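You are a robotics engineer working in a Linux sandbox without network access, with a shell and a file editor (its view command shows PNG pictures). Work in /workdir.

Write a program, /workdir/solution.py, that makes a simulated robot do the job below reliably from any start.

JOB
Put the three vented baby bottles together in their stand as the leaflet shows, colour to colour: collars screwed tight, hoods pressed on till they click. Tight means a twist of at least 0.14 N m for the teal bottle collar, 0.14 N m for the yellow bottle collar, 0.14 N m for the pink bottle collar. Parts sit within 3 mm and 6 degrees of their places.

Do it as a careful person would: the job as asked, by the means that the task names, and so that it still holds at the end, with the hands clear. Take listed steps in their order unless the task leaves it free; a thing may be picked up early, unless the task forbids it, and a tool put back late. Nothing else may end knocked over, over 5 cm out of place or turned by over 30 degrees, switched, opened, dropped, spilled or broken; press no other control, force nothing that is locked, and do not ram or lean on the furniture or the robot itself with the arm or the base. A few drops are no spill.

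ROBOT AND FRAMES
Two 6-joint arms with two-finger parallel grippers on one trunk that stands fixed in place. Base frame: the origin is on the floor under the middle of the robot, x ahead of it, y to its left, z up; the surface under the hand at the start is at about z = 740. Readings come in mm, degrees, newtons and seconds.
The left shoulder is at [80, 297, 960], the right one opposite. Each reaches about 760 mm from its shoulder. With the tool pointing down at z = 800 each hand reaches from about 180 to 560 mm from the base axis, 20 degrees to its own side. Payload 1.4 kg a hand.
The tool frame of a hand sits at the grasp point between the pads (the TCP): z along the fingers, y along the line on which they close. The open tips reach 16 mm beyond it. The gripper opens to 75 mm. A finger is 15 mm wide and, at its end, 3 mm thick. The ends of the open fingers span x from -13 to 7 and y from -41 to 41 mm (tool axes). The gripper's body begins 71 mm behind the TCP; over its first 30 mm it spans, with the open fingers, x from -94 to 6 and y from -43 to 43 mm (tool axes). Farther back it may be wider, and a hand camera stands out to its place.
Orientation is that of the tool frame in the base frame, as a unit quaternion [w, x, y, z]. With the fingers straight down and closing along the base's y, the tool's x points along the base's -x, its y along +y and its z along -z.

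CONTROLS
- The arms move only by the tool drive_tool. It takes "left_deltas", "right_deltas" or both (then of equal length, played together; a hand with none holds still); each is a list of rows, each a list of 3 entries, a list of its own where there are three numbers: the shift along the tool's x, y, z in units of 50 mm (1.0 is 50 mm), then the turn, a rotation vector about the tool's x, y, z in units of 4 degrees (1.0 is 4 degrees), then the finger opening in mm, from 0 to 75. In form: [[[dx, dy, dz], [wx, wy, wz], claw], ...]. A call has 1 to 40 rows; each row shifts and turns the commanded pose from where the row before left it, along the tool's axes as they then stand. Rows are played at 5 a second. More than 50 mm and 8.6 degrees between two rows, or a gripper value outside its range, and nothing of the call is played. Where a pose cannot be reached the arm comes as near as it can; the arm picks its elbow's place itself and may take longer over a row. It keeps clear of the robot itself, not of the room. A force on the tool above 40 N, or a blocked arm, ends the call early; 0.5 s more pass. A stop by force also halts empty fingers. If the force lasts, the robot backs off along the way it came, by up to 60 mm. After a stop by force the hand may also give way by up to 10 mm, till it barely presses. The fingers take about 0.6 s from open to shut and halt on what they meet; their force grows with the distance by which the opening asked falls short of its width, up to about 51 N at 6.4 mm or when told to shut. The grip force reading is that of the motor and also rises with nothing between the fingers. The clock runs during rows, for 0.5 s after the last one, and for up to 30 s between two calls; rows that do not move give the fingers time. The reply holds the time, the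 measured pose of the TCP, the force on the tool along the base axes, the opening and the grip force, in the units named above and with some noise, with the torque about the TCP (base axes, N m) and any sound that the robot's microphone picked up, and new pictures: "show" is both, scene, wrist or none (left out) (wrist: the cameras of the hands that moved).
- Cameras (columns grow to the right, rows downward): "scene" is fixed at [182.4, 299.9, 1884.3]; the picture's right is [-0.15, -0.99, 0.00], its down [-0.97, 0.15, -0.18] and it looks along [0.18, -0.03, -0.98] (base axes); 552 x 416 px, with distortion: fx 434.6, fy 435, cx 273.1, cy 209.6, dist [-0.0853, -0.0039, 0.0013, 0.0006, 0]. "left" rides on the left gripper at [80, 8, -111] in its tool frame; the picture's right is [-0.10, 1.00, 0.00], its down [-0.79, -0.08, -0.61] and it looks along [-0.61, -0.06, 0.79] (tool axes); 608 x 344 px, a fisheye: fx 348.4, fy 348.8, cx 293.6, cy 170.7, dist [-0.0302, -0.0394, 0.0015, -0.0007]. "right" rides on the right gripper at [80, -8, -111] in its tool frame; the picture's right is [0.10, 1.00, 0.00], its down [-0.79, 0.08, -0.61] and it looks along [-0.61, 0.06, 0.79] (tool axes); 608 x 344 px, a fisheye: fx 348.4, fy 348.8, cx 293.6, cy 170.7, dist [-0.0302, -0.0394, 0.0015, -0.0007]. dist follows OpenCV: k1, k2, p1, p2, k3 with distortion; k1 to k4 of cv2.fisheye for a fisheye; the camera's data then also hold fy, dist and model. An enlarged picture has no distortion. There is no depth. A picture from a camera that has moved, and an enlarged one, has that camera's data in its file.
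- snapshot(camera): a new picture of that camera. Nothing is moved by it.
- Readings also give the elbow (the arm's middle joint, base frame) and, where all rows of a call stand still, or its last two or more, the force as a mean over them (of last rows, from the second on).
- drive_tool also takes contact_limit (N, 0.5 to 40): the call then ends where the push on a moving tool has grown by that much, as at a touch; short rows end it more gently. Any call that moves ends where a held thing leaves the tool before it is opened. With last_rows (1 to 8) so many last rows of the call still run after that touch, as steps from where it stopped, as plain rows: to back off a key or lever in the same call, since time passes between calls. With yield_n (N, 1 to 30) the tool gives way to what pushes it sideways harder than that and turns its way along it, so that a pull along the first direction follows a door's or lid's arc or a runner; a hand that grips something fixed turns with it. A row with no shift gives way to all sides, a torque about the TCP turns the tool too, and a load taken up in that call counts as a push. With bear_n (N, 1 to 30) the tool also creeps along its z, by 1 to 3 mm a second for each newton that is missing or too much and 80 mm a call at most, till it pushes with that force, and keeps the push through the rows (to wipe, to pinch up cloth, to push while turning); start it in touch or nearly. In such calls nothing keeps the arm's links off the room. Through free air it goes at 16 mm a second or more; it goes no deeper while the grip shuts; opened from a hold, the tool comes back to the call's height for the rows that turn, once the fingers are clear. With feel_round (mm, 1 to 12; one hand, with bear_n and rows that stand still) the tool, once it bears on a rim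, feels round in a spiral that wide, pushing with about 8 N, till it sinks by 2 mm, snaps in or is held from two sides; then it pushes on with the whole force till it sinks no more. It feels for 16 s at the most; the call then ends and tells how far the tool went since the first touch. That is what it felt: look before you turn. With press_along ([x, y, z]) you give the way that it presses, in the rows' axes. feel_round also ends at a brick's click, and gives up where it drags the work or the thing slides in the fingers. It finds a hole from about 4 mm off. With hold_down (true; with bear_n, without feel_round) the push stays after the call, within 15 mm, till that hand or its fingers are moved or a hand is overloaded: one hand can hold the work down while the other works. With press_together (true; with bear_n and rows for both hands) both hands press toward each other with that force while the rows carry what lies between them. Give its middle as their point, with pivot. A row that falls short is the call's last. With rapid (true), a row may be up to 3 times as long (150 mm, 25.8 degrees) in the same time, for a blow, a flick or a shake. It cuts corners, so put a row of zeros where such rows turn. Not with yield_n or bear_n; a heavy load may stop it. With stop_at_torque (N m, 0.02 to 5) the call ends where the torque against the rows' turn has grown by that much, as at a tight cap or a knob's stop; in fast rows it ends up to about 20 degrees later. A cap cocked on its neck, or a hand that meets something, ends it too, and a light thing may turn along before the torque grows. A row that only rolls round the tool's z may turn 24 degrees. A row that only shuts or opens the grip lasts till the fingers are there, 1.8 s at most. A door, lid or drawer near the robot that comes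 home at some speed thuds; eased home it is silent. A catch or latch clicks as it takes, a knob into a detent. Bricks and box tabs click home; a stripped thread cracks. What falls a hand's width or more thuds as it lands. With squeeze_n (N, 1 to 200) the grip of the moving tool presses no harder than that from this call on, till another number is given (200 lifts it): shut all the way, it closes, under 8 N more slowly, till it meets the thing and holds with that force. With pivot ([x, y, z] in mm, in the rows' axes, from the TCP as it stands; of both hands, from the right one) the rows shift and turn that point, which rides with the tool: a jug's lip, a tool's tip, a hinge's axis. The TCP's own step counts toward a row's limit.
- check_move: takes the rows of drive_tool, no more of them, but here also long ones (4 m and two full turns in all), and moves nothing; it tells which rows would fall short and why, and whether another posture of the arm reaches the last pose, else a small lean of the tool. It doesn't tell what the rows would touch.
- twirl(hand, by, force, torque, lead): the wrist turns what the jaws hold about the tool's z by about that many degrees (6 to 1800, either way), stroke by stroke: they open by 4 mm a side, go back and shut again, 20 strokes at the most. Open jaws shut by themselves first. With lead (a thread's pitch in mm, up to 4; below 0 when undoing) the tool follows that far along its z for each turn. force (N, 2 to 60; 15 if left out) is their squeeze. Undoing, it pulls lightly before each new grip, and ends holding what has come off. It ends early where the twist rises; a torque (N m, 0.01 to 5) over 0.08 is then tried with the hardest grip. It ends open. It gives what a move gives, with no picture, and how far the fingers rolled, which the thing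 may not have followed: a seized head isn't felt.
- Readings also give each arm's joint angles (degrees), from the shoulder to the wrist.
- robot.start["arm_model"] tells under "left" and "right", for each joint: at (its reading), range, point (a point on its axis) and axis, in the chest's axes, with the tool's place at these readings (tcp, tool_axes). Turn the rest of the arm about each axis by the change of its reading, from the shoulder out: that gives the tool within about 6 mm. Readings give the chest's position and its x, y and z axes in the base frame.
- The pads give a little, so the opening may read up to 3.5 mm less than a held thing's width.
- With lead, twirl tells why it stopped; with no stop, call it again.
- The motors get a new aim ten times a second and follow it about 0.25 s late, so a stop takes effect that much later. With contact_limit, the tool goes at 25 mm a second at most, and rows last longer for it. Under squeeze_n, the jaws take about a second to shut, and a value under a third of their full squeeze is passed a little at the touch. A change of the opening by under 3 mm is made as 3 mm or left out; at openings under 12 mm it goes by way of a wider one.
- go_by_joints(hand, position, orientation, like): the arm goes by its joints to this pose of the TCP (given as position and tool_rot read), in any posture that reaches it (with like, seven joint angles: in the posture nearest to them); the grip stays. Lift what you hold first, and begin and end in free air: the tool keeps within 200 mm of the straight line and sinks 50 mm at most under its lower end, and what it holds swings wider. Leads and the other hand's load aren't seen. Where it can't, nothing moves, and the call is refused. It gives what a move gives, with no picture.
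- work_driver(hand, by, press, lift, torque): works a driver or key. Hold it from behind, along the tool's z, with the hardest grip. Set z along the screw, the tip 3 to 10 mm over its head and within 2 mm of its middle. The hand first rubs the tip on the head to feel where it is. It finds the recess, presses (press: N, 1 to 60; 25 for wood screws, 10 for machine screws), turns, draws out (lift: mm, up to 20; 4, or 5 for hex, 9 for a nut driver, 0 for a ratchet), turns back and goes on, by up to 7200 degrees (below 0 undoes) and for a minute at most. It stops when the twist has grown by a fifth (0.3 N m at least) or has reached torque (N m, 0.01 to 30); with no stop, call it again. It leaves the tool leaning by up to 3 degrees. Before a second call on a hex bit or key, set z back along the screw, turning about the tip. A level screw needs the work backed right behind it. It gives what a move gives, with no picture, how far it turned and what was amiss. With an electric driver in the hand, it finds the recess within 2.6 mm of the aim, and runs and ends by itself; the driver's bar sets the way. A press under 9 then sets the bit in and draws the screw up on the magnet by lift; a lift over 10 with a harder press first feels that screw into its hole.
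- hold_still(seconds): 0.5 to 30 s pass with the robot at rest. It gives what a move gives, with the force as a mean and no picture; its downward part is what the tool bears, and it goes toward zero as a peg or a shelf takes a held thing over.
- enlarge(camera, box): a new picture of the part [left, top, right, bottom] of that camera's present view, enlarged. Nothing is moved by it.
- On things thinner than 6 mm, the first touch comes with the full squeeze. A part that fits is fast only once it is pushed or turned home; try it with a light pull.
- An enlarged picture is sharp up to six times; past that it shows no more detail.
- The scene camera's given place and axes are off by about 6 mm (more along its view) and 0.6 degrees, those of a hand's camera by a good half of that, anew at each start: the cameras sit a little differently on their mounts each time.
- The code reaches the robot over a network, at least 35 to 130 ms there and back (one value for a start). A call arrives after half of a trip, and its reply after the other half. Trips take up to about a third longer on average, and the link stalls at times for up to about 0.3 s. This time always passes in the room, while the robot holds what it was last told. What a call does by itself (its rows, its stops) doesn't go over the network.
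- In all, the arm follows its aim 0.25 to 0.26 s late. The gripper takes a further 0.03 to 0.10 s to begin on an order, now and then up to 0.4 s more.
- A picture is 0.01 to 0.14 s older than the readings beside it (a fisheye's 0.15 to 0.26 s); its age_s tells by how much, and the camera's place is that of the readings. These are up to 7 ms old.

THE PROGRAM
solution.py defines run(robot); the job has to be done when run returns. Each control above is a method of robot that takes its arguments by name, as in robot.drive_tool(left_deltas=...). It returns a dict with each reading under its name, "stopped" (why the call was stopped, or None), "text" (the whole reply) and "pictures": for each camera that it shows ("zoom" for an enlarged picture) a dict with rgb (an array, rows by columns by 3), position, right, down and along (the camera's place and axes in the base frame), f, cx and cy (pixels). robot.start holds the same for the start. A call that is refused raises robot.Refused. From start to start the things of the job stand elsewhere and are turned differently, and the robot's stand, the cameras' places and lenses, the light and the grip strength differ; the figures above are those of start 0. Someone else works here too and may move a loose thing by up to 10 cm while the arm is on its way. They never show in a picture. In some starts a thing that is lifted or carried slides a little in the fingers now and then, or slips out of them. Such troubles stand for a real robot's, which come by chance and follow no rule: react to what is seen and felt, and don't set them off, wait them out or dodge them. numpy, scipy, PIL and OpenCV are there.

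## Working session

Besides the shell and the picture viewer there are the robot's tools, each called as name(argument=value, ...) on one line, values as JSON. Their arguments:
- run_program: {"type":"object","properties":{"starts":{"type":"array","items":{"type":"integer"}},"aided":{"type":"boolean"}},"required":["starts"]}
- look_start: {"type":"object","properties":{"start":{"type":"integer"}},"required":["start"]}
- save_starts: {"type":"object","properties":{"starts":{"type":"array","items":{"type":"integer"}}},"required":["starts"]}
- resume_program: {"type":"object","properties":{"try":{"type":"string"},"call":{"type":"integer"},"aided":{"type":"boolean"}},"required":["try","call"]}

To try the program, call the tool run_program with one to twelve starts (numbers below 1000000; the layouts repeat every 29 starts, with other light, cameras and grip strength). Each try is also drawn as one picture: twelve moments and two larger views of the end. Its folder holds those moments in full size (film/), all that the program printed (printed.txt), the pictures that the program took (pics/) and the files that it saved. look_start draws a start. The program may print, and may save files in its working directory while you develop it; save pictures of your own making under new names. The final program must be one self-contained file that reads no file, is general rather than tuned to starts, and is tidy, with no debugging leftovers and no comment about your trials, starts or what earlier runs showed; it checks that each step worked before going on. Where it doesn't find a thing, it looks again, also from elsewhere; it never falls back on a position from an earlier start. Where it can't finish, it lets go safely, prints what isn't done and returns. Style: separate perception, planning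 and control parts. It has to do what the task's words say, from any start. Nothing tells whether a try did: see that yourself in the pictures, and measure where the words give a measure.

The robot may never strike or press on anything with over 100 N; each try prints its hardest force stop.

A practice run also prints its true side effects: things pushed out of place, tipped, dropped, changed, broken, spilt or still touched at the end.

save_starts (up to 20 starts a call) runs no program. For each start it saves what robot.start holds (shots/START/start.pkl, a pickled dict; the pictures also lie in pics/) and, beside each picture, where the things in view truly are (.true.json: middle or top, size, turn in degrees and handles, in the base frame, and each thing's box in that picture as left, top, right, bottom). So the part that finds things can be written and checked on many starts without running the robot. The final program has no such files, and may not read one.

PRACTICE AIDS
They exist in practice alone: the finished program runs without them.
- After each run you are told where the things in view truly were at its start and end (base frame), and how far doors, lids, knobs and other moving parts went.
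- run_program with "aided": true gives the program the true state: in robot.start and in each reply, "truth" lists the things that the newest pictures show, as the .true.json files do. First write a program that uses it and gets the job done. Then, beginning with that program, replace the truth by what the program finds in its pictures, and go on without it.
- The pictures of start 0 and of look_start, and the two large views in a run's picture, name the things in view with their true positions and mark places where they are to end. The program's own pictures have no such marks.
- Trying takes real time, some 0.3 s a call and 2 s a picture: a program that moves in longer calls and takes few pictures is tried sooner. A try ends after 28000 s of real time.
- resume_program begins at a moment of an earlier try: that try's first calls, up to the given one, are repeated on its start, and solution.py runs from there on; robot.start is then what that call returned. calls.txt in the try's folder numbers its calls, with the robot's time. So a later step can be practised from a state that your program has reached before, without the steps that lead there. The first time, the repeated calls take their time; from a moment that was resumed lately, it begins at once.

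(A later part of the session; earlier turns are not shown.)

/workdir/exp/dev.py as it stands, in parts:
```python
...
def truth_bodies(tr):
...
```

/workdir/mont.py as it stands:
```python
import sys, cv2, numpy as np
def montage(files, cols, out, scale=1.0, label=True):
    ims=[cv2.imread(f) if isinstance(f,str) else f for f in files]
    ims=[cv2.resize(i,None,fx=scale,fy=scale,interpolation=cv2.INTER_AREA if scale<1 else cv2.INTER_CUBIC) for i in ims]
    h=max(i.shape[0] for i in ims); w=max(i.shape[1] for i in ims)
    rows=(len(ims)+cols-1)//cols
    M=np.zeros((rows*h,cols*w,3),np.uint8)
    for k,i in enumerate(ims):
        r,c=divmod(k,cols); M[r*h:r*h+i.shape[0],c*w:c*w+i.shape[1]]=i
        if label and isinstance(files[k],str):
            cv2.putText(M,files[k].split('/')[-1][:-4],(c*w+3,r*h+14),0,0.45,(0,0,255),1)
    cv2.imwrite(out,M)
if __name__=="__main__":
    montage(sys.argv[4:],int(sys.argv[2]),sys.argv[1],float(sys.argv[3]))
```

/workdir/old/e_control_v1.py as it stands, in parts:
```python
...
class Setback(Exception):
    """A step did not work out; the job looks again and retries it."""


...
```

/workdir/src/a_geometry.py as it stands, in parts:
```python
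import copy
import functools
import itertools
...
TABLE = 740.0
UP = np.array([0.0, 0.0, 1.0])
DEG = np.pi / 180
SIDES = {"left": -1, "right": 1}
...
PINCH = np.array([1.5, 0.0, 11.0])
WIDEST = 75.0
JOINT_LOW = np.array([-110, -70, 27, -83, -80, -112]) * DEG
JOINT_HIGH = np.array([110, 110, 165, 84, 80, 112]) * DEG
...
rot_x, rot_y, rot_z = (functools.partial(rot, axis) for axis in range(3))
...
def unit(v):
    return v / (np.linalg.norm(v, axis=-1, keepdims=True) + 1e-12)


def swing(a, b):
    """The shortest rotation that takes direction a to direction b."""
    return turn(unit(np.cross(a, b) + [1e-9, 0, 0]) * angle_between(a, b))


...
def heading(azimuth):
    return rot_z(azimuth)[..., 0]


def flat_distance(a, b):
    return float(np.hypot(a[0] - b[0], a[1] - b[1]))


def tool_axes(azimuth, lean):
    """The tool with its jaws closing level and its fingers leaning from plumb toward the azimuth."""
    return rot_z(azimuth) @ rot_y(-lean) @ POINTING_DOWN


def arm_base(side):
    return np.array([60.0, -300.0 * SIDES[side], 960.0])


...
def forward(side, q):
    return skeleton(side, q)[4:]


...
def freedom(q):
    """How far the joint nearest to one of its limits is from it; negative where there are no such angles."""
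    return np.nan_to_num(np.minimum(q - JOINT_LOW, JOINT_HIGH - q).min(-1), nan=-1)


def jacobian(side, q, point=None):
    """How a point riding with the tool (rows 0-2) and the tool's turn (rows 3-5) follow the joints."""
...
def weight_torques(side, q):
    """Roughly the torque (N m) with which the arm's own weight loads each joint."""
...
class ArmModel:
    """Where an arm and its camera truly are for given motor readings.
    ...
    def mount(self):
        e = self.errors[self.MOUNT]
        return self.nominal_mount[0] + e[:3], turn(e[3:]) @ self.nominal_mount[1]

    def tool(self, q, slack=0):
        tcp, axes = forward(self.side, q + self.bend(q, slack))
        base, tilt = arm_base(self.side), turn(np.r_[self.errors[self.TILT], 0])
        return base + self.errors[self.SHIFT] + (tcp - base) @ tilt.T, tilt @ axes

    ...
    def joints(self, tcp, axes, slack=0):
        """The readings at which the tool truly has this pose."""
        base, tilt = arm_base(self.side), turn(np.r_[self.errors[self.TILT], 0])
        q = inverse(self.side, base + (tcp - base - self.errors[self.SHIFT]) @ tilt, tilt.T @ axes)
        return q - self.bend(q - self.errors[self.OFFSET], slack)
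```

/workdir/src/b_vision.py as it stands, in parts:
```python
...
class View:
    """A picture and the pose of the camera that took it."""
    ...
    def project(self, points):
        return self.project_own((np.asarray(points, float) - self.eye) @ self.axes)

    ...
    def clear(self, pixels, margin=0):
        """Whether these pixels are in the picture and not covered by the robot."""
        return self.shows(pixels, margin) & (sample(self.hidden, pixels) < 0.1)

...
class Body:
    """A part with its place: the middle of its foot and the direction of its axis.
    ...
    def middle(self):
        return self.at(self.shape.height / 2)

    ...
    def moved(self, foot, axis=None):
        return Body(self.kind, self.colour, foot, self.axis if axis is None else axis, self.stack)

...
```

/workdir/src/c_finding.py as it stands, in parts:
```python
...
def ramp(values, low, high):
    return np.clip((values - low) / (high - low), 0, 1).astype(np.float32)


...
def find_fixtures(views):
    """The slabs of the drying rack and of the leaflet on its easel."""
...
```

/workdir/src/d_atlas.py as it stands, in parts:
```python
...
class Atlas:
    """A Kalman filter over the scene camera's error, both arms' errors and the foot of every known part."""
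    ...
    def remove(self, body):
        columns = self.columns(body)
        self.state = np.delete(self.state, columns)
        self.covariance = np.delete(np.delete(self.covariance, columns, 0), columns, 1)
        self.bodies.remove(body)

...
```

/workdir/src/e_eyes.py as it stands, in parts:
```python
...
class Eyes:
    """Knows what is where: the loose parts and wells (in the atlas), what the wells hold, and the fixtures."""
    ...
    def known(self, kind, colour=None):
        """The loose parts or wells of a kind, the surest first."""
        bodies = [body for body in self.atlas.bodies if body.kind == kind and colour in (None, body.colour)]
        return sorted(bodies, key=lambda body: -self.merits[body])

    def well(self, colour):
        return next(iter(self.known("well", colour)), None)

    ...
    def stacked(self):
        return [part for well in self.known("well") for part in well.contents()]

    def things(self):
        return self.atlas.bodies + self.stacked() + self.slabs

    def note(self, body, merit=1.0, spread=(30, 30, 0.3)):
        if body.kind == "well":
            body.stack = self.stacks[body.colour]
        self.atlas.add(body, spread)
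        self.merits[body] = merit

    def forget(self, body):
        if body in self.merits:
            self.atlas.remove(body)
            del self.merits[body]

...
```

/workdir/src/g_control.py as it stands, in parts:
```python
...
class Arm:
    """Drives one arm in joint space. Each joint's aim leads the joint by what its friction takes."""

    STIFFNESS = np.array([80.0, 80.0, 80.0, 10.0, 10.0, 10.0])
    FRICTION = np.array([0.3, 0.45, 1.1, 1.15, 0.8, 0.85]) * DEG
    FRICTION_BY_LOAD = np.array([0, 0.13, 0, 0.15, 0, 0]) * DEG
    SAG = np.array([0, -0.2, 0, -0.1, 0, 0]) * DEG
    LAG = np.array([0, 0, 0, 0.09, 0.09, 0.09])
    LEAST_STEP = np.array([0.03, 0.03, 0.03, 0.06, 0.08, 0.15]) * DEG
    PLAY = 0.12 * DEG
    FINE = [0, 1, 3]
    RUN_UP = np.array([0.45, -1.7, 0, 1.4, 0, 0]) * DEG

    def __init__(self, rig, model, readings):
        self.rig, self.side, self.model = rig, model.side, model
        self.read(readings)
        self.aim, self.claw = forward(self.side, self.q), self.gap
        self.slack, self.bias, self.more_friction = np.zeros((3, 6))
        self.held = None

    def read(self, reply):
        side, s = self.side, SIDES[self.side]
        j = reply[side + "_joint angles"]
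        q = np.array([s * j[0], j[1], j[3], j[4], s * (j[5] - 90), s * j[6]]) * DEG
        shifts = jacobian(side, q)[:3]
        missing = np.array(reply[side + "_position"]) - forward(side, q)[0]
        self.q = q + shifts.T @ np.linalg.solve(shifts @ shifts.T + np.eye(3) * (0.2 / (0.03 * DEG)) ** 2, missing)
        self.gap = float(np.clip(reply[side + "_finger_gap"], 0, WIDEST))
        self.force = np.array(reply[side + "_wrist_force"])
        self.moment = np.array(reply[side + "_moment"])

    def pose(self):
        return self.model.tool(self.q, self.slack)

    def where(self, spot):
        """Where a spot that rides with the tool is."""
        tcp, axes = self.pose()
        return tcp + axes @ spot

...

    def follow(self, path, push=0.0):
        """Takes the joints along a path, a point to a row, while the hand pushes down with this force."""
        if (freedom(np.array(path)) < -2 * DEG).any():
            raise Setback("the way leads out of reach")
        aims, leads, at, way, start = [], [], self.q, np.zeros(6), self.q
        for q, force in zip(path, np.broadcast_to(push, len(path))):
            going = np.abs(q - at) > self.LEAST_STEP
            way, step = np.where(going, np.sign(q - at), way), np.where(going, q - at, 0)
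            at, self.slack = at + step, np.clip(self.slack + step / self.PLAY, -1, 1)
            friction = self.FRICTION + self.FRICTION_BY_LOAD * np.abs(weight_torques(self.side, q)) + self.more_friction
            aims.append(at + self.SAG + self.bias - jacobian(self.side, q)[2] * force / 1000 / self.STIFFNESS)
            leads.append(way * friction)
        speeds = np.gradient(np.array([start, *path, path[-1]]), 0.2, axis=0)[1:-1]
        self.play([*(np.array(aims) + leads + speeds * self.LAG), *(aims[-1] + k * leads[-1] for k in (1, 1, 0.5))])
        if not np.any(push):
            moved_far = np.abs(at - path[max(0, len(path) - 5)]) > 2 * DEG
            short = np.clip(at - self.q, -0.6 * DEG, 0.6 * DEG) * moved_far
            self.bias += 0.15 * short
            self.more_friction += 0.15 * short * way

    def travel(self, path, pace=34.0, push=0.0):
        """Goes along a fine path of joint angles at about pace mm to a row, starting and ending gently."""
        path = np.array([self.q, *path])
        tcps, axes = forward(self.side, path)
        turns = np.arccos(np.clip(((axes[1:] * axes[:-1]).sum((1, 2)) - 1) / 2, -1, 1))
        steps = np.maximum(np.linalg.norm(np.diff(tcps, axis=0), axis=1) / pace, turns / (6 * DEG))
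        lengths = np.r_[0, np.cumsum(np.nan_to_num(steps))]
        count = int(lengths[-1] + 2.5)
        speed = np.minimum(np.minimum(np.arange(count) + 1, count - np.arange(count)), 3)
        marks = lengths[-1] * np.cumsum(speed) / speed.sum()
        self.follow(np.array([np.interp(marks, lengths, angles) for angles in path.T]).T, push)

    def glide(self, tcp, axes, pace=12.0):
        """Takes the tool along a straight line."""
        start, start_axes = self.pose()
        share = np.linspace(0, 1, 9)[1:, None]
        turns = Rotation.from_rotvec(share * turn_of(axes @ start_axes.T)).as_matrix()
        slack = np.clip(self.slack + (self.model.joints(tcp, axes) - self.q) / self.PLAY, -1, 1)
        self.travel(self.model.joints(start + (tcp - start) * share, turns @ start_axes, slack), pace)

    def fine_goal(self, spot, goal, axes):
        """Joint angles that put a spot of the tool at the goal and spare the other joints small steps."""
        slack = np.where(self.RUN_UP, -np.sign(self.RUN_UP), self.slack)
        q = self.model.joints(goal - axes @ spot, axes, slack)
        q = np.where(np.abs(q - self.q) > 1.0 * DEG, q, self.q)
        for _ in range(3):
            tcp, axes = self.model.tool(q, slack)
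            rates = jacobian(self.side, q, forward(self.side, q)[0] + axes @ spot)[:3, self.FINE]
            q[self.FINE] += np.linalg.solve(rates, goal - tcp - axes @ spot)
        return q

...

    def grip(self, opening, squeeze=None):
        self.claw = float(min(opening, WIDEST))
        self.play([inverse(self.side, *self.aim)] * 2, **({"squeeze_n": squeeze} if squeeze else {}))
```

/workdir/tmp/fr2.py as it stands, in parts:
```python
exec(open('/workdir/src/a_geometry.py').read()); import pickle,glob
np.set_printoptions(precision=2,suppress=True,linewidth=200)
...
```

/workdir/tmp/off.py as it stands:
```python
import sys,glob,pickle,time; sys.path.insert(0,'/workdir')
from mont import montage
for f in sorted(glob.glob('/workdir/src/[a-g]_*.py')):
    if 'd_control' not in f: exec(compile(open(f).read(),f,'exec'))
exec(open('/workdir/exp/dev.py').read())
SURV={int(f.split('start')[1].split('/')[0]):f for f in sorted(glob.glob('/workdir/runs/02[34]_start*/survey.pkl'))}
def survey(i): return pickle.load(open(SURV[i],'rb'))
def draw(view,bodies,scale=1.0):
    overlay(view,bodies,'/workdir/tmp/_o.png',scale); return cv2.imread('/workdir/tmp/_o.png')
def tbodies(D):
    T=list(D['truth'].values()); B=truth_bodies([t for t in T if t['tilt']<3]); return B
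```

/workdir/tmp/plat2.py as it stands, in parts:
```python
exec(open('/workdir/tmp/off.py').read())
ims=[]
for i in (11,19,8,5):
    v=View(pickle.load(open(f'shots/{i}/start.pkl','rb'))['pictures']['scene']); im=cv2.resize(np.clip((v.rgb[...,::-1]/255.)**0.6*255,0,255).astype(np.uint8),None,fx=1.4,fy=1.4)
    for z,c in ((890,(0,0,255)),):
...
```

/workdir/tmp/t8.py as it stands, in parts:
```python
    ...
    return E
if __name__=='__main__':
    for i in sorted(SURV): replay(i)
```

```bash
cd /workdir
cat > src/f_planning.py <<'E'


# ======================================================================================
# Planning: how to hold each part, which arm takes it, and the ways between the things.
# ======================================================================================

class Setback(Exception):
    """A step did not work out; the job looks again and retries it."""


Handling = collections.namedtuple("Handling", "grip width squeeze seat entry narrow")
Handling.__doc__ = """The height at which a part is pinched, its width there and the squeeze (N); the height of its foot
in the stand, how far above that it is clear of what lies below, and how far above it the close fit begins."""
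HANDLING = {"bottle": Handling(64.0, 52.0, 25, 8.0, 24.0, 22.0),
            "vent": Handling(84.5, 14.0, 15, 44.0, 72.0, 4.0),
            "teat": Handling(10.5, 29.0, 8, 118.0, 13.0, 2.5),
            "collar": Handling(9.5, 49.0, 25, 109.0, 49.0, 8.0),
            "capped": Handling(105.5, 49.0, 35, 8.0, 24.0, 22.0),
            "hood": Handling(13.0, 50.5, 30, 120.0, 38.0, 3.0)}
LEANS = np.array([-30, -20, -10, 0, 8, 15, 22, 28, 34, 40, 45, 50, 56, 64]) * DEG
APPROACH = 75.0
HEADROOM = 14.0
PARKED = {"left": np.array([65, -35, 130, 70, 0, 0]) * DEG, "right": np.array([-12, -35, 130, 70, 0, 0]) * DEG}
LOOKOUTS = {"left": np.array([(25, -25, 130, 60, 0, -15), (-5, -15, 115, 75, 0, 20), (-45, -25, 130, 60, 0, 0),
                              (-25, 0, 110, 70, 12, -25), (10, -35, 130, 70, 0, 0)]) * DEG,
            "right": np.array([(10, -25, 130, 60, 0, 15), (45, -25, 130, 60, 0, -10), (25, 0, 110, 70, -12, 25),
                               (0, -35, 130, 70, 0, 0)]) * DEG}

Move = collections.namedtuple("Move", "cost side part held spot")
Move.__doc__ = "An arm takes a part so that it sits as held in the tool's frame; spot is a stopover on the table, if any."


def opening_for(part):
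    return min(HANDLING[part.kind].width + 18, WIDEST)


def in_hand(part, lean, height=None):
    """A part in the frame of the tool that pinches it with this lean against its axis."""
    axis = UP @ tool_axes(0, lean)
    return part.moved(PINCH - axis * (height or HANDLING[part.kind].grip), axis)


def carrying(held, place, axes, spins=0.0):
    """The tool's pose nearest to these axes that has the held part at a place, then spun round the part's axis."""
    frame = place.axes()
    axes = frame @ rot_z(spins) @ frame.T @ swing(axes @ held.axis, place.axis) @ axes
    return place.foot - axes @ held.foot, axes


def filled(corners, spacing):
    """Points on all lines between the corners of a convex body."""
    share = np.linspace(0, 1, 40)[:, None, None, None]
    points = (corners[:, None] * share + corners * (1 - share)).reshape(-1, 3)
    return points[np.unique(np.round(points / spacing), axis=0, return_index=True)[1]]


def box(low, high):
    return np.array(list(itertools.product(*zip(low, high))), float)


@functools.lru_cache(maxsize=None)
def hand_points(side, opening):
    """Points on the fingers, the gripper's body and its camera, in the tool's frame."""
    finger = np.vstack([filled(piece, spacing) for piece, spacing in zip(FINGER_PIECES, (3, 9, 22))])
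    camera = np.array([87, -8 * SIDES[side], -128])
    return np.vstack([(finger + [0, opening / 2, 0]) * [1, sign, 1] for sign in (-1, 1)] + [
        filled(box((-74, -30, -230), (-14, 30, -90)), 30), filled(box(camera - 19, camera + 19), 13),
        np.linspace((0, 0, -125), camera, 10)])


def strain(q):
    """How awkward postures are: near a joint's limit or with the wrist far round."""
    margin = freedom(q)
    cost = (8 * DEG / np.maximum(margin, DEG)) ** 2 + (q[..., 4] / (45 * DEG)) ** 2 + (q[..., 5] / (110 * DEG)) ** 2
    return np.where(margin > 2.5 * DEG, cost, np.inf)


class Terrain:
    """How high things stand over each spot of the table, grown by several margins."""

    CELL, CORNER, SIZE = 2.0, np.array([60.0, -700.0]), np.array([440, 780])
    MARGINS = np.array([0, 2, 4, 7, 11, 16, 24])
    PENALTIES = np.array([300, 50, 16, 6, 2.2, 0.8, 0.25, 0])

    def __init__(self, points, wall):
        heights = np.zeros(self.SIZE, np.float32)
        np.maximum.at(heights, self.cells(points), points[:, 2])
        x, y = self.CORNER[:, None, None] + self.CELL * np.indices(self.SIZE)
        heights[(x < 165) & (np.abs(y) < 425)] = 895
        heights[(y < wall) | (x > 900) | (x > 790) & (y < -280)] = 1200
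        discs = (cv2.getStructuringElement(cv2.MORPH_ELLIPSE, (m // 2 * 2 + 1,) * 2) for m in self.MARGINS)
        self.levels = np.dstack([cv2.dilate(heights, disc) + m for disc, m in zip(discs, self.MARGINS.tolist())])

    def cells(self, points):
        index = np.clip(((points[..., :2] - self.CORNER) / self.CELL + 0.5).astype(int), 0, self.SIZE - 1)
        return index[..., 0], index[..., 1]

    def crowding(self, points, table_weights=1.0):
        """A cost for each set of points that grows as it nears something."""
        kept = (points[..., 2:] > self.levels[self.cells(points)]).all(-2).sum(-1)
        over_table = np.searchsorted(self.MARGINS, ((points[..., 2] - TABLE) * table_weights).min(-1))
        return self.PENALTIES[np.minimum(kept, over_table)]

    def cost(self, cloud, tcps, axes):
        """The crowding of points in a tool's frame at some poses; the fingertips may come close to the table."""
        return self.crowding(tcps[..., None, :] + cloud @ axes.swapaxes(-1, -2), 1 + 11 * ramp(cloud[:, 2], -30, 0))

    def sight_cost(self, eyes, point):
        """A cost for each eye whose line of sight to a point is cut."""
        lines = point + unit(eyes - point)[..., None, :] * np.arange(45, 260, 6)[:, None]
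        return np.minimum(self.crowding(lines, 9.0), 20) / 4


class Planner:
    """Chooses grips, stopovers and routes from what the eyes know."""

    RAISE = np.array([0, -1, 0, 0.8, 0, 0]) * DEG
    SPINS = np.arange(360, 0, -6) * DEG
    DIRECT = 22.0

    def __init__(self, eyes, arms):
        self.eyes, self.arms, self.wall = eyes, arms, -470.0

    def terrain(self, without=None, more=()):
        """The terrain of all things but a part itself and those on one plumb line with it."""
        bodies = self.eyes.atlas.bodies + self.eyes.stacked()
        self.wall = min([self.wall] + [body.foot[1] - 110 for body in bodies if self.eyes.merits.get(body, 0) > 2])
        plates = [well.at(8) + r * heading(np.arange(120) * 3 * DEG) for well in self.eyes.known("well") for r in (36, 45)]
        bodies = [body for body in bodies if without is None or flat_distance(body.middle(), without.middle()) > 12]
        return Terrain(np.vstack([np.zeros((1, 3)), *plates, *more]
                                 + [thing.points(2.5) for thing in bodies + self.eyes.slabs]), self.wall)

    def cloud(self, arm):
        hand = hand_points(arm.side, round(arm.gap))
        return np.vstack([hand, arm.held.points(8)]) if arm.held else hand

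    def spin_costs(self, side, held, place, terrain, lift=None):
        """The cost of holding a part at a place at each spin, with the ways to and from there if a lift is given."""
        model, cloud = self.arms[side].model, hand_points(side, opening_for(held))
        tcps, axes = carrying(held, place, np.eye(3), self.SPINS)
        backs = np.array([0] if lift is None else [0, 0.4, 1])[:, None, None] * APPROACH
        poses = tcps - backs * axes[..., 2]
        costs = strain(model.joints(np.concatenate([poses, [tcps + (lift or 0) * UP]]), axes)).max(0)
        fit = np.isfinite(costs)
        if fit.any():
            costs[fit] += terrain.cost(cloud, poses[:, fit], axes[fit]).max(0)
            costs[fit] += terrain.sight_cost(poses[-1, fit] + axes[fit] @ model.mount()[0], place.at(HANDLING[held.kind].grip))
        return costs, axes

    def lift_at(self, place):
        """How far a part has to rise to come free of what it stands in or on."""
        return HEADROOM + (10 if place.foot[2] < TABLE + 4 or abs(place.axis[2]) < 0.9 else HANDLING[place.kind].entry)

    def stance(self, side, held, place, terrain=None):
        """The least cost of having a held part at a place, and the tool's axes for it."""
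        costs, axes = self.spin_costs(side, held, place, terrain or self.terrain(place), self.lift_at(place))
        return costs.min(), axes[costs.argmin()]

    def grips(self, place, terrain=None):
        """For each arm and lean, the cost of holding a part at this place."""
        terrain = terrain or self.terrain(place)
        return np.array([[self.stance(side, in_hand(place, lean), place, terrain)[0] for lean in LEANS] for side in SIDES])

    def move(self, part, at_start, at_end, spot=None):
        costs = at_start + at_end + ((LEANS - 12 * DEG) / (25 * DEG)) ** 2
        arm, lean = np.unravel_index(costs.argmin(), costs.shape)
        return Move(costs.min(), list(SIDES)[arm], part, in_hand(part, LEANS[lean]), spot)

    def free_spots(self, part, terrain, count):
        """Upright places for a part on free table, the roomiest and most central first."""
        spots = np.array(list(itertools.product(range(270, 531, 20), range(-240, 461, 20), [TABLE])))
        costs = np.hypot(spots[:, 0] - 370, spots[:, 1] * 0.6) / 50
        for radius, height, weight in ((28, 1, 1), (50, 1, 0.01), (75, 50, 0.01), (110, 60, 0.005)):
            disc = np.vstack([heading(np.arange(24) * 15 * DEG) * radius * k for k in (1, 0.5)])
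            costs += weight * terrain.crowding(spots[:, None] + disc + height * UP, 99.0)
        chosen = []
        for spot in spots[np.argsort(costs)]:
            if len(chosen) < count and all(flat_distance(spot, other.foot) > 45 for other in chosen):
                chosen.append(part.moved(spot, UP))
        return chosen

    def best_move(self, errands):
        """The best first move for any of the errands (part, seat, added cost), by way of a stopover if need be."""
        grips = functools.lru_cache(maxsize=None)(self.grips)
        direct = []
        for part, seat, extra in errands:
            direct.append((self.move(part, grips(part), grips(seat) + extra), seat))
        best = min(direct, key=lambda pair: pair[0].cost)
        if best[0].cost > self.DIRECT:
            part, seat, extra = min(errands, key=lambda errand: grips(errand[0]).min() + grips(errand[1]).min() + errand[2])
            terrain = self.terrain(part)
            for spot in self.free_spots(part, terrain, 6):
                onward = self.move(spot, grips(spot, terrain), grips(seat)).cost + extra + 6
                best = min(best, (self.move(part, grips(part), grips(spot, terrain) + onward, spot), seat),
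                           key=lambda pair: pair[0].cost)
        if best[0].cost > 200:
            raise Setback(f"no way to take the {best[0].part}")
        return best

    def stopover(self, arm):
        """A place on the table for the part in an arm's hand."""
        terrain = self.terrain()
        return min(self.free_spots(arm.held, terrain, 14), key=lambda spot: self.stance(arm.side, arm.held, spot, terrain)[0])

    def stroke(self, side, held, place, terrain):
        """The widest clockwise turn round a part's axis: its cost, the tool's axes at its start, and its angle."""
        costs, axes = self.spin_costs(side, held, place, terrain)
        best = (np.inf, axes[0], 0)
        for steps in (25, 20, 16, 13, 10, 8, 6, 4):
            worst = np.max([np.roll(costs, -k) for k in range(steps + 1)], axis=0) + 60 / steps
            best = min(best, (worst.min(), axes[worst.argmin()], steps * 6 * DEG), key=lambda choice: choice[0])
        return best

    def screwing(self, collar):
        """The arm, the grip, the first axes and the angle of the strokes that run a collar down in the stand."""
        terrain, choices = self.terrain(collar), []
        for side, lean in itertools.product(SIDES, LEANS[LEANS > 0]):
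            held = in_hand(collar, lean)
            cost, axes, angle = self.stroke(side, held, collar, terrain)
            choices.append((cost + ((lean - 14 * DEG) / (15 * DEG)) ** 2, side, held, axes, angle))
        best = min(choices, key=lambda choice: choice[0])
        if best[0] > 200:
            raise Setback(f"no way to turn the {collar}")
        return best[1:]

    def meeting(self, arm, helper):
        """Where an arm holds a bottle out for its helper: the place, the arm's axes and stroke, the helper's grip and axes."""
        terrain, choices, s = self.terrain(), [], SIDES[arm.side]
        held = in_hand(arm.held, 90 * DEG, 32)
        for x, y, z, bearing, tilt in itertools.product((340, 390), (20, 70), (900, 940, 980), (55, 80), (50, 65)):
            axis = UP * np.cos(tilt * DEG) - heading(s * bearing * DEG) * np.sin(tilt * DEG)
            place = arm.held.moved(np.array([x, -s * y, z]) - axis * HANDLING["capped"].grip, axis)
            cost, axes, angle = self.stroke(arm.side, arm.held, place, terrain)
            costs, helper_axes = self.spin_costs(helper.side, held, place, terrain, 0)
            cost += costs.min() + 3 * terrain.crowding(place.points(8) - 12 * UP) + z / 60
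            choices.append((cost, place, axes, angle, held, helper_axes[costs.argmin()]))
        return min(choices, key=lambda choice: choice[0])[1:]

    def vantages(self, arm, body, near):
        """Postures from which a hand's camera sees a part from well above, the best first; near is where it goes next."""
        point = body.at(0.7 * body.shape.height)
        bearing = np.arctan2(*(point - arm_base(arm.side))[1::-1])
        turns, leans, aside, far = np.array(list(itertools.product(
            np.arange(-60, 61, 20) * DEG, np.arange(-25, 46, 14) * DEG, (-0.36, 0.36) if arm.held else (0,),
            (260, 320, 400)))).T
        axes = tool_axes(bearing + turns, leans)
        eyes = point - far[:, None] * (axes @ unit(np.c_[np.full(len(far), -0.42), aside, np.ones(len(far))])[..., None])[..., 0]
        tcps = eyes - axes @ arm.model.mount()[0]
        q, terrain = arm.model.joints(tcps, axes), self.terrain()
        costs = (strain(q) + 3 * terrain.cost(self.cloud(arm), tcps - 15 * UP, axes) + 2 * self.terrain(body).sight_cost(eyes, point)
                 + far / 80 + np.maximum(900 - tcps[:, 2], 0) / 8 + np.nan_to_num(np.abs(q - near).max(1)) + leans ** 2)
        return q[np.argsort(costs)[:np.isfinite(costs).sum()]]

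    def route(self, arm, goal, more=()):
        """A path of joint angles to a goal that rises over whatever is in the way."""
        if not freedom(goal) > 0:
            raise Setback("a place is out of reach")
        paths = []
        for first, last in itertools.product((0, 4, 9, 15, 23), repeat=2):
            corners = np.clip([arm.q, arm.q + first * self.RAISE, goal + last * self.RAISE, goal], JOINT_LOW, JOINT_HIGH)
            legs = np.vstack([np.linspace(a, b, n) for a, b, n in zip(corners, corners[1:], (6, 24, 6))])
            paths.append(np.vstack([(legs[:-2] + legs[1:-1] + legs[2:]) / 3, goal]))
        tcps, axes = arm.model.tool(np.array(paths))
        crowding = self.terrain(more=more).cost(self.cloud(arm), tcps - 10 * UP, axes)
        steps = np.linalg.norm(np.diff(tcps, axis=1, prepend=tcps[:, :1]), axis=2)
        return paths[(steps * (1 + 6 * crowding)).sum(1).argmin()]
E
python3 - <<'E'
s=open('/workdir/src/a_geometry.py').read()
s=s.replace("import copy\n","import collections\nimport copy\n")
open('/workdir/src/a_geometry.py','w').write(s)
s=open('/workdir/src/g_control.py').read()
a=s.index('    STIFFNESS = '); b=s.index('    def read(')
s=s[:a]+'''    STIFFNESS = np.array([80.0, 80.0, 80.0, 10.0, 10.0, 10.0])
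    FRICTION = np.array([0.45, 0.55, 0.98, 1.14, 0.95, 0.9]) * DEG
    FRICTION_BY_LOAD = np.array([0, 0.12, 0, 0.11, 0, 0]) * DEG
    SAG = np.array([0, -0.32, -0.15, -0.03, 0, 0]) * DEG
    LAG = np.array([0, 0, 0, 0.09, 0.09, 0.09])
    LEAST_STEP = np.array([0.03, 0.03, 0.03, 0.06, 0.08, 0.15]) * DEG
    PLAY = 0.12 * DEG
    FINE = [0, 1, 3]
    RUN_UP = np.array([0.45, -1.2, 0, -1.0, 0, 0]) * DEG

    def __init__(self, rig, model, readings):
        self.rig, self.side, self.model = rig, model.side, model
        self.read(readings)
        self.aim, self.claw = forward(self.side, self.q), self.gap
        self.slack, self.held = np.zeros(6), None

'''+s[b:]
a=s.index('    def follow('); b=s.index('    def travel(')
s=s[:a]+'''    def follow(self, path, push=0.0):
        """Takes the joints along a path, a point to a row, while the hand pushes down with this force."""
        if (freedom(np.array(path)) < -2 * DEG).any():
            raise Setback("the way leads out of reach")
        aims, leads, at, way = [], [], self.q, np.zeros(6)
        for q, force in zip(path, np.broadcast_to(push, len(path))):
            going = np.abs(q - at) > self.LEAST_STEP
            way, step = np.where(going, np.sign(q - at), way), np.where(going, q - at, 0)
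            at, self.slack = at + step, np.clip(self.slack + step / self.PLAY, -1, 1)
            tcp, axes = forward(self.side, q)
            load = jacobian(self.side, q, tcp + axes @ PINCH)[2] * -force / 1000
            aims.append(at + self.SAG + load / self.STIFFNESS)
            leads.append(way * (self.FRICTION + self.FRICTION_BY_LOAD * np.abs(weight_torques(self.side, q))))
        speeds = np.gradient(np.array([self.q, *path, path[-1]]), 0.2, axis=0)[1:-1]
        self.play([*(np.array(aims) + leads + speeds * self.LAG), *(aims[-1] + k * leads[-1] for k in (1, 0.5))])

'''+s[b:]
a=s.index('        count = int(lengths[-1] + 2.5)'); b=s.index('    def glide(')
s=s[:a]+'''        count = int(lengths[-1] + 4)
        speed = np.minimum(np.minimum(np.arange(count) + 1, (count - np.arange(count)) ** 2 / 5), 3)
        marks = lengths[-1] * np.cumsum(speed) / speed.sum()
        self.follow(np.array([np.interp(marks, lengths, angles) for angles in path.T]).T, push)

'''+s[b:]
a=s.index('    def fine_goal('); b=s.index('    def grip(')
s=s[:a]+'''    def fine_step(self, spot, goal):
        """The turns of base, shoulder and pitch joint that take a spot of the tool to a goal, and their levers."""
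        step, levers = np.zeros((2, 6))
        for _ in range(3):
            tcp, axes = self.model.tool(self.q + step, self.slack)
            rates = jacobian(self.side, self.q + step, forward(self.side, self.q + step)[0] + axes @ spot)[:3, self.FINE]
            step[self.FINE] += np.linalg.solve(rates, goal - tcp - axes @ spot)
            levers[self.FINE] = np.linalg.norm(rates, axis=0)
        return step, levers

    def settle(self, spot, goal, across, height=np.inf):
        """Repeats a short run-up with each joint that friction has left off its mark; tells whether any was.

        With no tolerance in height the shoulder stays, so that sinking is all that is left to do.
        """
        steer = np.zeros(6)
        for attempt in range(8):
            step, levers = self.fine_step(spot, goal)
            off = np.abs(step) * levers > [across, height, 1, across, 1, 1]
            if not off.any():
                break
            steer += 0.4 * step * off * (attempt > 0)
            play = (-np.sign(self.RUN_UP) - self.slack) * self.model.errors[ArmModel.PLAY]
            self.follow([self.q + off * (step + play + steer + k * self.RUN_UP) for k in (0.7, 1, 1, 0.6, 0.3, 0.1, 0)])
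        return attempt > 0

    def sink(self, spot, height):
        """Lowers a spot of the tool to a height by the shoulder alone, which keeps it on a known arc."""
        step = np.zeros(6)
        step[1] = (height - self.where(spot)[2]) / jacobian(self.side, self.q, self.where(spot))[2, 1]
        self.follow([self.q + k * step for k in (0.25, 0.5, 0.7, 0.85, 0.95, 1)])

    def orbit(self, centre, axis, angle, push=0.0, advance=0.0, start=None):
        """Turns the hand clockwise round an axis through its pinch point, from its present axes or from start."""
        share = np.linspace(0, 1, int(abs(angle) / (5 * DEG)) + 2)[1:, None]
        axes = Rotation.from_rotvec(-share * angle * axis).as_matrix() @ (self.pose()[1] if start is None else start)
        self.travel(self.model.joints(centre - share * advance * axis - axes @ PINCH, axes), push=push)

'''+s[b:]
open('/workdir/src/g_control.py','w').write(s)
E
cat > tmp/t9.py <<'E'
exec(open('/workdir/tmp/off.py').read())
import json
class FakeArm:
    held=None; gap=75
    def __init__(s,side,model): s.side,s.model,s.q=side,model,PARKED[side]
def world(i):
    T={}
    for c in ('scene','left','right'):
        for t in json.load(open(f'/workdir/shots/{i}/pics/000_{c}.true.json'))['things']: T[(t['name'],tuple(t['centre']))]=t
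    at=Atlas(); arms={s:FakeArm(s,at.models[s]) for s in SIDES}; E=Eyes(None,arms,at)
    for b in truth_bodies(T.values()):
        if b.foot[2]<745: b.foot[2]=740
        E.note(b,5)
    v=View(pickle.load(open(f'/workdir/shots/{i}/start.pkl','rb'))['pictures']['scene']); E.slabs=sum(find_fixtures([v]),[])
    return E,Planner(E,arms),arms
def sim(i):
    E,P,arms=world(i); log=[]; t0=time.time()
    for kind in ('bottle','vent','teat','collar','hood'):
        todo=sorted(COLOURS,key=lambda c:-E.well(c).foot[0])
        for n in range(9):
            if not todo: break
            seats={c:Body(kind,c if kind not in('vent','teat') else None,E.well(c).at(HANDLING[kind].seat)) for c in todo}
            try: m,seat=P.best_move([(p,seats[c],3*k) for k,c in enumerate(todo) for p in E.known(kind,seats[c].colour)])
            except Setback as e: log.append('FAIL '+str(e)); break
            lean=round(np.arccos(-m.held.axis[2])/DEG); log.append(f"{kind[0]}{m.side[0].upper()}{lean}{'*' if m.spot else ''}:{m.cost:.0f}"); E.forget(m.part)
            if m.spot: E.note(m.spot,5); continue
            c=[c for c in todo if seats[c] is seat][0]; todo.remove(c); E.stacks[c].append(seat.moved(seat.foot-E.well(c).foot))
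            if kind=='collar':
                side,held,axes,angle=P.screwing(seat); log.append(f"S{side[0]}{round(np.arccos(-held.axis[2])/DEG)}/{angle/DEG:.0f}")
                cap=Body('capped',c,E.well(c).at(8)); g=P.grips(cap); m=P.move(cap,g,g); E.stacks[c].clear(); A=arms[m.side]; A.held=m.held
                pl,ax,an,h,hx=P.meeting(A,arms['left' if m.side=='right' else 'right']); A.held=None; log.append(f"M{m.cost:.0f}@{pl.at(105.5).round()}/{an/DEG:.0f}".replace(' ','').replace('.',',')); E.stacks[c].append(cap.moved(8*UP))
    print(i,'%.0fs'%(time.time()-t0),' '.join(log),flush=True)
if __name__=='__main__':
    for i in (map(int,sys.argv[1:]) if sys.argv[1:] else range(20)): sim(i)
E
OMP_NUM_THREADS=1 timeout 500 python3 tmp/t9.py 0 1 2 3
```

```text
0 7s bL15:0 bL8:0 bL15:0 vL15:0 vL22:0 vL50:3 tL15:0 tL15:0 tL15:0 cL22:1 Sl15/150 M1@[340,20,900,]/150 cL15:0 Sl15/150 M1@[390,20,900,]/120 cL15:0 Sl15/150 M1@[390,20,900,]/150 hL22:1 hL45:3 hL22:1
1 8s bL15:0 bL15:0 bL15:0 vL8:1 vL15:1 vL22:50 tR40:1 tL15:3 tR30:7 cL28:1 Sl8/150 M1@[340,20,940,]/150 cL15:0 Sl15/150 M1@[340,20,940,]/120 cR15:1 Sl15/150 M0@[340,70,900,]/150 hR40:2 hR28:1 hR22:1
2 7s bL15:0 bL8:0 bL8:0 vL22:1 vL28:1 vL40:1 tL15:0 tL15:0 tL45:2 cL28:5 Sl15/150 M1@[390,20,900,]/150 cL15:4 Sl15/150 M1@[390,20,900,]/150 cR34*:7 cL15:0 Sl15/150 M1@[390,20,900,]/150 hL28:1 hL15:1 hR45:2
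3 7s bL22:0 bL15:0 bL15:0 vL34:1 vL40:2 vL45:2 tL28:1 tL22:0 tL15:0 cL34:1 Sl22/60 M1@[390,70,900,]/120 cL15:0 Sl15/150 M0@[390,70,900,]/120 cR50:10 Sl15/150 M0@[390,20,900,]/150 hL40:2 hL34:4 hR22*:7 hL15:0
```

```bash
cd /workdir && (OMP_NUM_THREADS=1 python3 tmp/t9.py 4 5 6 7 8 9 10 11 > tmp/a.txt & OMP_NUM_THREADS=1 python3 tmp/t9.py 12 13 14 15 16 17 18 19 > tmp/b.txt; wait); cat tmp/a.txt tmp/b.txt | sed 's/M[0-9]*@[^ ]*\//M/g'
```

```text
4 7s bL15:0 bL8:1 bL0:1 vL22:0 vL22:1 vL34:1 tL15:0 tL15:0 tL15:0 cL15:1 Sl15/150 M150 cL8:1 Sl15/150 M150 cL8:1 Sl15/150 M150 hL15:1 hL40:5 hR50:12
5 8s bL15:0 bL8:1 bL64:11 vL22:0 vL22:0 vL22:3 tR45:5 tR28:4 tR34*:7 tL15:0 cL45:3 Sl15/150 M150 cL15:1 Sl15/150 M120 cL15:0 Sl15/150 M150 hL22:1 hL28:1 hL15:1
6 8s bL8:0 bL8:0 bL15:0 vL15:0 vL22:0 vL28:1 tR22:0 tR15:1 FAIL no way to take the teat cR22:0 Sl8/150 M120 cR34:1 Sl15/150 M150 cR15:0 Sl15/150 M150 hL22:0 hR22:0 hR15:0
7 7s bL40:1 bL8:1 bL8:1 vL22:0 vL22:0 vL22:0 tL15:0 tL15:0 tL28:1 cL22:0 Sl15/150 M150 cL15:0 Sl15/150 M150 cL50:11 Sl15/150 M150 hL15:0 hL22:1 hL40:2
8 7s bL8:0 bL28:1 bL8:0 vL15:0 vL22:1 vL34:1 tL22:0 tR22:0 tR34:1 cL15:0 Sl15/150 M150 cL28:1 Sl15/150 M120 cR28:1 Sl15/150 M150 hL28:1 hR22:0 hR15:0
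9 7s bL22:1 bL15:0 bL22:0 vL34:1 vL34:1 vL34:1 tL28:1 tL15:0 tL22:1 cL28:1 Sl28/60 M120 cR40:3 Sl15/150 M150 cR28:1 Sl15/150 M150 hR40:5 hR34:4 hR50:13
10 7s bL15:0 bL15:1 bL15:0 vL28:1 vL22:1 vL56:19 tL15:0 tL22:0 tR22:1 cL40:2 Sl8/150 M150 cL15:1 Sl15/150 M120 cL22:0 Sl22/120 M120 hR45:3 hR34:1 hR40:2
11 8s bL34:2 bL28:1 bL22:1 vL45:2 vL40:1 vL28:1 tL40:1 tL28:1 tL22:0 cL34:5 Sl28/78 M120 cL45:7 Sl22/96 M120 FAIL no way to take the pink collar hR50:10 hR22*:11 hL28:4 FAIL no way to take the pink hood
12 8s bL15:0 bL15:0 bL15:1 vL22:0 vL15:0 vL22:0 tR22:0 tR15:0 tR15:0 cL22:0 Sl8/150 M150 cL15:0 Sl15/150 M150 cR22:1 Sl15/150 M150 hR22:1 hR22:0 hR10:3
13 7s bL15:0 bL22:1 bL8:0 vL15:0 vL22:0 vL22:1 tL15:0 tR34:1 tR22:0 cL22:1 Sl8/150 M150 cL15:0 Sl15/150 M150 cL15:1 Sl15/150 M150 hL28:1 hR40:2 hR28:1
14 7s bL22:1 bL8:0 bL28:2 vL15:0 vL15:0 vL22:1 tL15:0 tL15:1 tR22:0 cL45:3 Sl8/150 M150 cL15:0 Sl15/150 M150 cL22:0 Sl15/150 M150 hL15:0 hR34:2 hR28:1
15 8s bL15:0 bL8:0 bL0:1 vL22:0 vL22:0 vL22:0 tL22:0 tR40:2 tL10:3 cL28:1 Sl15/150 M120 cL15:0 Sl8/150 M150 cL15:0 Sl8/150 M150 hL40:4 hL15:4 hR28*:7 hL22:0
16 7s bL34:1 bR28:1 bR34:1 vR34:1 vL40:2 vR50:3 tR28:1 tR22:0 tR15:1 cR34:1 Sl34/78 M120 cR22:0 Sr15/150 M120 cR15:0 Sr15/150 M150 hR22:3 hR15:4 hR34:3
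17 7s bL15:0 bL15:0 bL28:1 vL15:0 vL15:0 vL45:10 tL15:0 tL22:0 tL34:2 cL15:3 Sl8/150 M120 cL22:3 Sl15/150 M150 cL45:4 Sl15/120 M120 hL22:0 hL45:3 hR45:2
18 6s bL34:3 bL34:1 bL28:1 vL45:2 vL40:1 vL34:1 tL40:1 tL34:1 tL28:1 cL34:5 Sl34/78 M120 cL34:4 Sl28/78 M120 FAIL no way to take the pink collar hL50:5 hL40:5 hL50:6
19 6s bR50:3 bL28:1 bL45:3 vR40:1 vL34:1 vL22:0 tR34:1 tR40:2 tR50:7 cR34:2 Sr34/60 M120 cL34:2 Sl28/96 M120 cR50:11 Sl15/150 M120 hL40:2 hR45:3 hL40:2
```

```bash
cd /workdir && cat > tmp/t10.py <<'E'
exec(open('/workdir/tmp/t9.py').read().split('def sim')[0])
s=pickle.load(open('shots/0/start.pkl','rb'))
print([ (j['range']) for j in s['arm_model']['left']['joints']] if 'joints' in s['arm_model']['left'] else s['arm_model']['left'].keys())
M=ArmModel('right')
for lean in (34,40,45,50,53,56):
    R=tool_axes(0,lean*DEG); r=np.arange(500,780,1.); p=arm_base('right')+r[:,None]*[1,0,0]; p[:,2]=750; q=M.joints(p-R@PINCH,np.tile(R,(len(r),1,1)))
    print(lean,[r[q[:,2]>a*DEG].max() for a in (29.5,25,20,16)],'cam',((hand_points('right',60)-PINCH)@R.T)[hand_points('right',60)[:,2]<-40,2].min()+10)
E,P,arms=world(11); print(E.well('pink').foot,E.known('collar','pink')[0].foot,E.known('hood','pink')[0].foot,[s.frame[0] for s in E.slabs])
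for b in (E.known('collar','pink')[0],Body('collar','pink',E.well('pink').at(109))): print(P.grips(b).round())
E
python3 tmp/t10.py; cat exp/base.py | head -30
```

```text
dict_keys(['at', 'range', 'point', 'axis', 'slides', 'tcp', 'tool_axes'])
34 [np.float64(633.0), np.float64(636.0), np.float64(637.0), np.float64(638.0)] cam 51.04885029391194
40 [np.float64(657.0), np.float64(660.0), np.float64(662.0), np.float64(662.0)] cam 34.75402796203401
45 [np.float64(676.0), np.float64(679.0), np.float64(680.0), np.float64(681.0)] cam 20.960155108391493
50 [np.float64(694.0), np.float64(696.0), np.float64(698.0), np.float64(699.0)] cam 7.0828688564515145
53 [np.float64(704.0), np.float64(706.0), np.float64(708.0), np.float64(708.0)] cam -1.2396080216962915
56 [np.float64(713.0), np.float64(715.0), np.float64(717.0), np.float64(718.0)] cam -9.531277915512248
[596.36  17.44 740.  ] [ 367. -223.  740.] [ 513. -240.  740.] [array([531., 480., 822.]), array([531., 480., 743.]), array([531., 568., 782.]), array([531., 392., 782.]), array([ 434.35, -309.  ,  870.  ]), array([ 436.95, -307.5 ,  742.  ])]
[[ inf  inf  inf  inf  inf  inf  inf  inf 305. 305. 305. 305. 305. 305.]
 [306. 305. 305. 305. 305. 305. 305. 305. 306. 306. 306. 307. 307. 308.]]
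[[inf inf inf inf inf inf inf inf inf  0.  0.  0.  0.  0.]
 [inf inf inf inf inf inf inf inf inf 56.  0.  0.  0.  0.]]
import time, pickle
import numpy as np, cv2
from scipy.spatial.transform import Rotation as Rot

def quat2R(q): return Rot.from_quat([q[1],q[2],q[3],q[0]]).as_matrix()
def R2quat(R):
    q=Rot.from_matrix(R).as_quat(); return [q[3],q[0],q[1],q[2]]
def rv(v): return Rot.from_rotvec(v).as_matrix()
def logR(R): return Rot.from_matrix(R).as_rotvec()
def tool_R(az,tilt):
    """fingers down, leaning forward by tilt toward azimuth az (deg)"""
    return rv([0,0,np.radians(az)])@rv([0,-np.radians(tilt),0])@np.diag([-1.,1,-1])
LOG=[]
class Arm:
    def __init__(s,robot,side):
        s.robot=robot; s.side=side; s.take(robot.start); s.cp=s.p.copy(); s.cR=s.R.copy(); s.claw=75
    def take(s,r):
        k=s.side; s.r=r
        s.p=np.array(r[k+'_position'],float); s.R=quat2R(r[k+'_tool_rot']); s.q=np.array(r[k+'_joint angles'])
        s.F=np.array(r[k+'_wrist_force']); s.M=np.array(r[k+'_moment']); s.gap=r[k+'_finger_gap']; s.gf=r[k+'_finger_force']
    def rows(s,p,R,step=40,ang=8,claw=None):
        claw=s.claw if claw is None else claw
        d=np.array(p,float)-s.cp; w=logR(s.cR.T@R)
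        n=max(1,int(np.ceil(max(np.linalg.norm(d)/step,np.degrees(np.linalg.norm(w))/ang))))
        out=[];Rc=s.cR
        for i in range(n):
            out.append([list(Rc.T@d/n/50),list(np.degrees(w)/n/4),claw]); Rc=Rc@rv(w/n)
        return out
    def send(s,rows,**kw):
        for i in range(0,len(rows),40):
```

```bash
cd /workdir && python3 -c "
import pickle; s=pickle.load(open('shots/0/start.pkl','rb')); m=s['arm_model']['left']
print(m['at'],m['range'])"; cat > tmp/t11.py <<'E'
exec(open('/workdir/tmp/off.py').read())
ims=[]
for i,side in ((19,'right'),(11,'left'),(17,'right'),(10,'left'),(8,'right'),(5,'left')):
    s=pickle.load(open(f'shots/{i}/start.pkl','rb')); v=View(s['pictures']['scene']); p=np.array(s[side+'_position']); R=Rotation.from_quat(np.roll(s[side+'_tool_rot'],-1)).as_matrix()
    C=box([-16]*3,[16]*3)@rot_y(-37.7*DEG).T+[88,-8*SIDES[side],-126]; u=v.project(p+C@R.T); c=u.mean(0); k=7
    M=np.array([[k,0,175-k*c[0]],[0,k,175-k*c[1]]]); im=cv2.warpAffine((255*(v.rgb[...,::-1]/255.)**.6).astype(np.uint8),M,(350,350),flags=cv2.INTER_CUBIC)
    cv2.polylines(im,[cv2.convexHull(((u-c)*k+175).astype(np.int32))],True,(0,0,255)); ims.append(im)
cv2.imwrite('tmp/m.png',np.vstack([np.hstack(ims[:3]),np.hstack(ims[3:])]))
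E
python3 tmp/t11.py
```

```text
[8.69, 3.23, 0.0, 98.16, 77.95, 90.02, 8.03] [[-148.0, 173.0], [-88.0, 118.0], [0.0, 0.0], [2.0, 175.0], [-88.0, 88.0], [2.0, 178.0], [-118.0, 118.0]]
```

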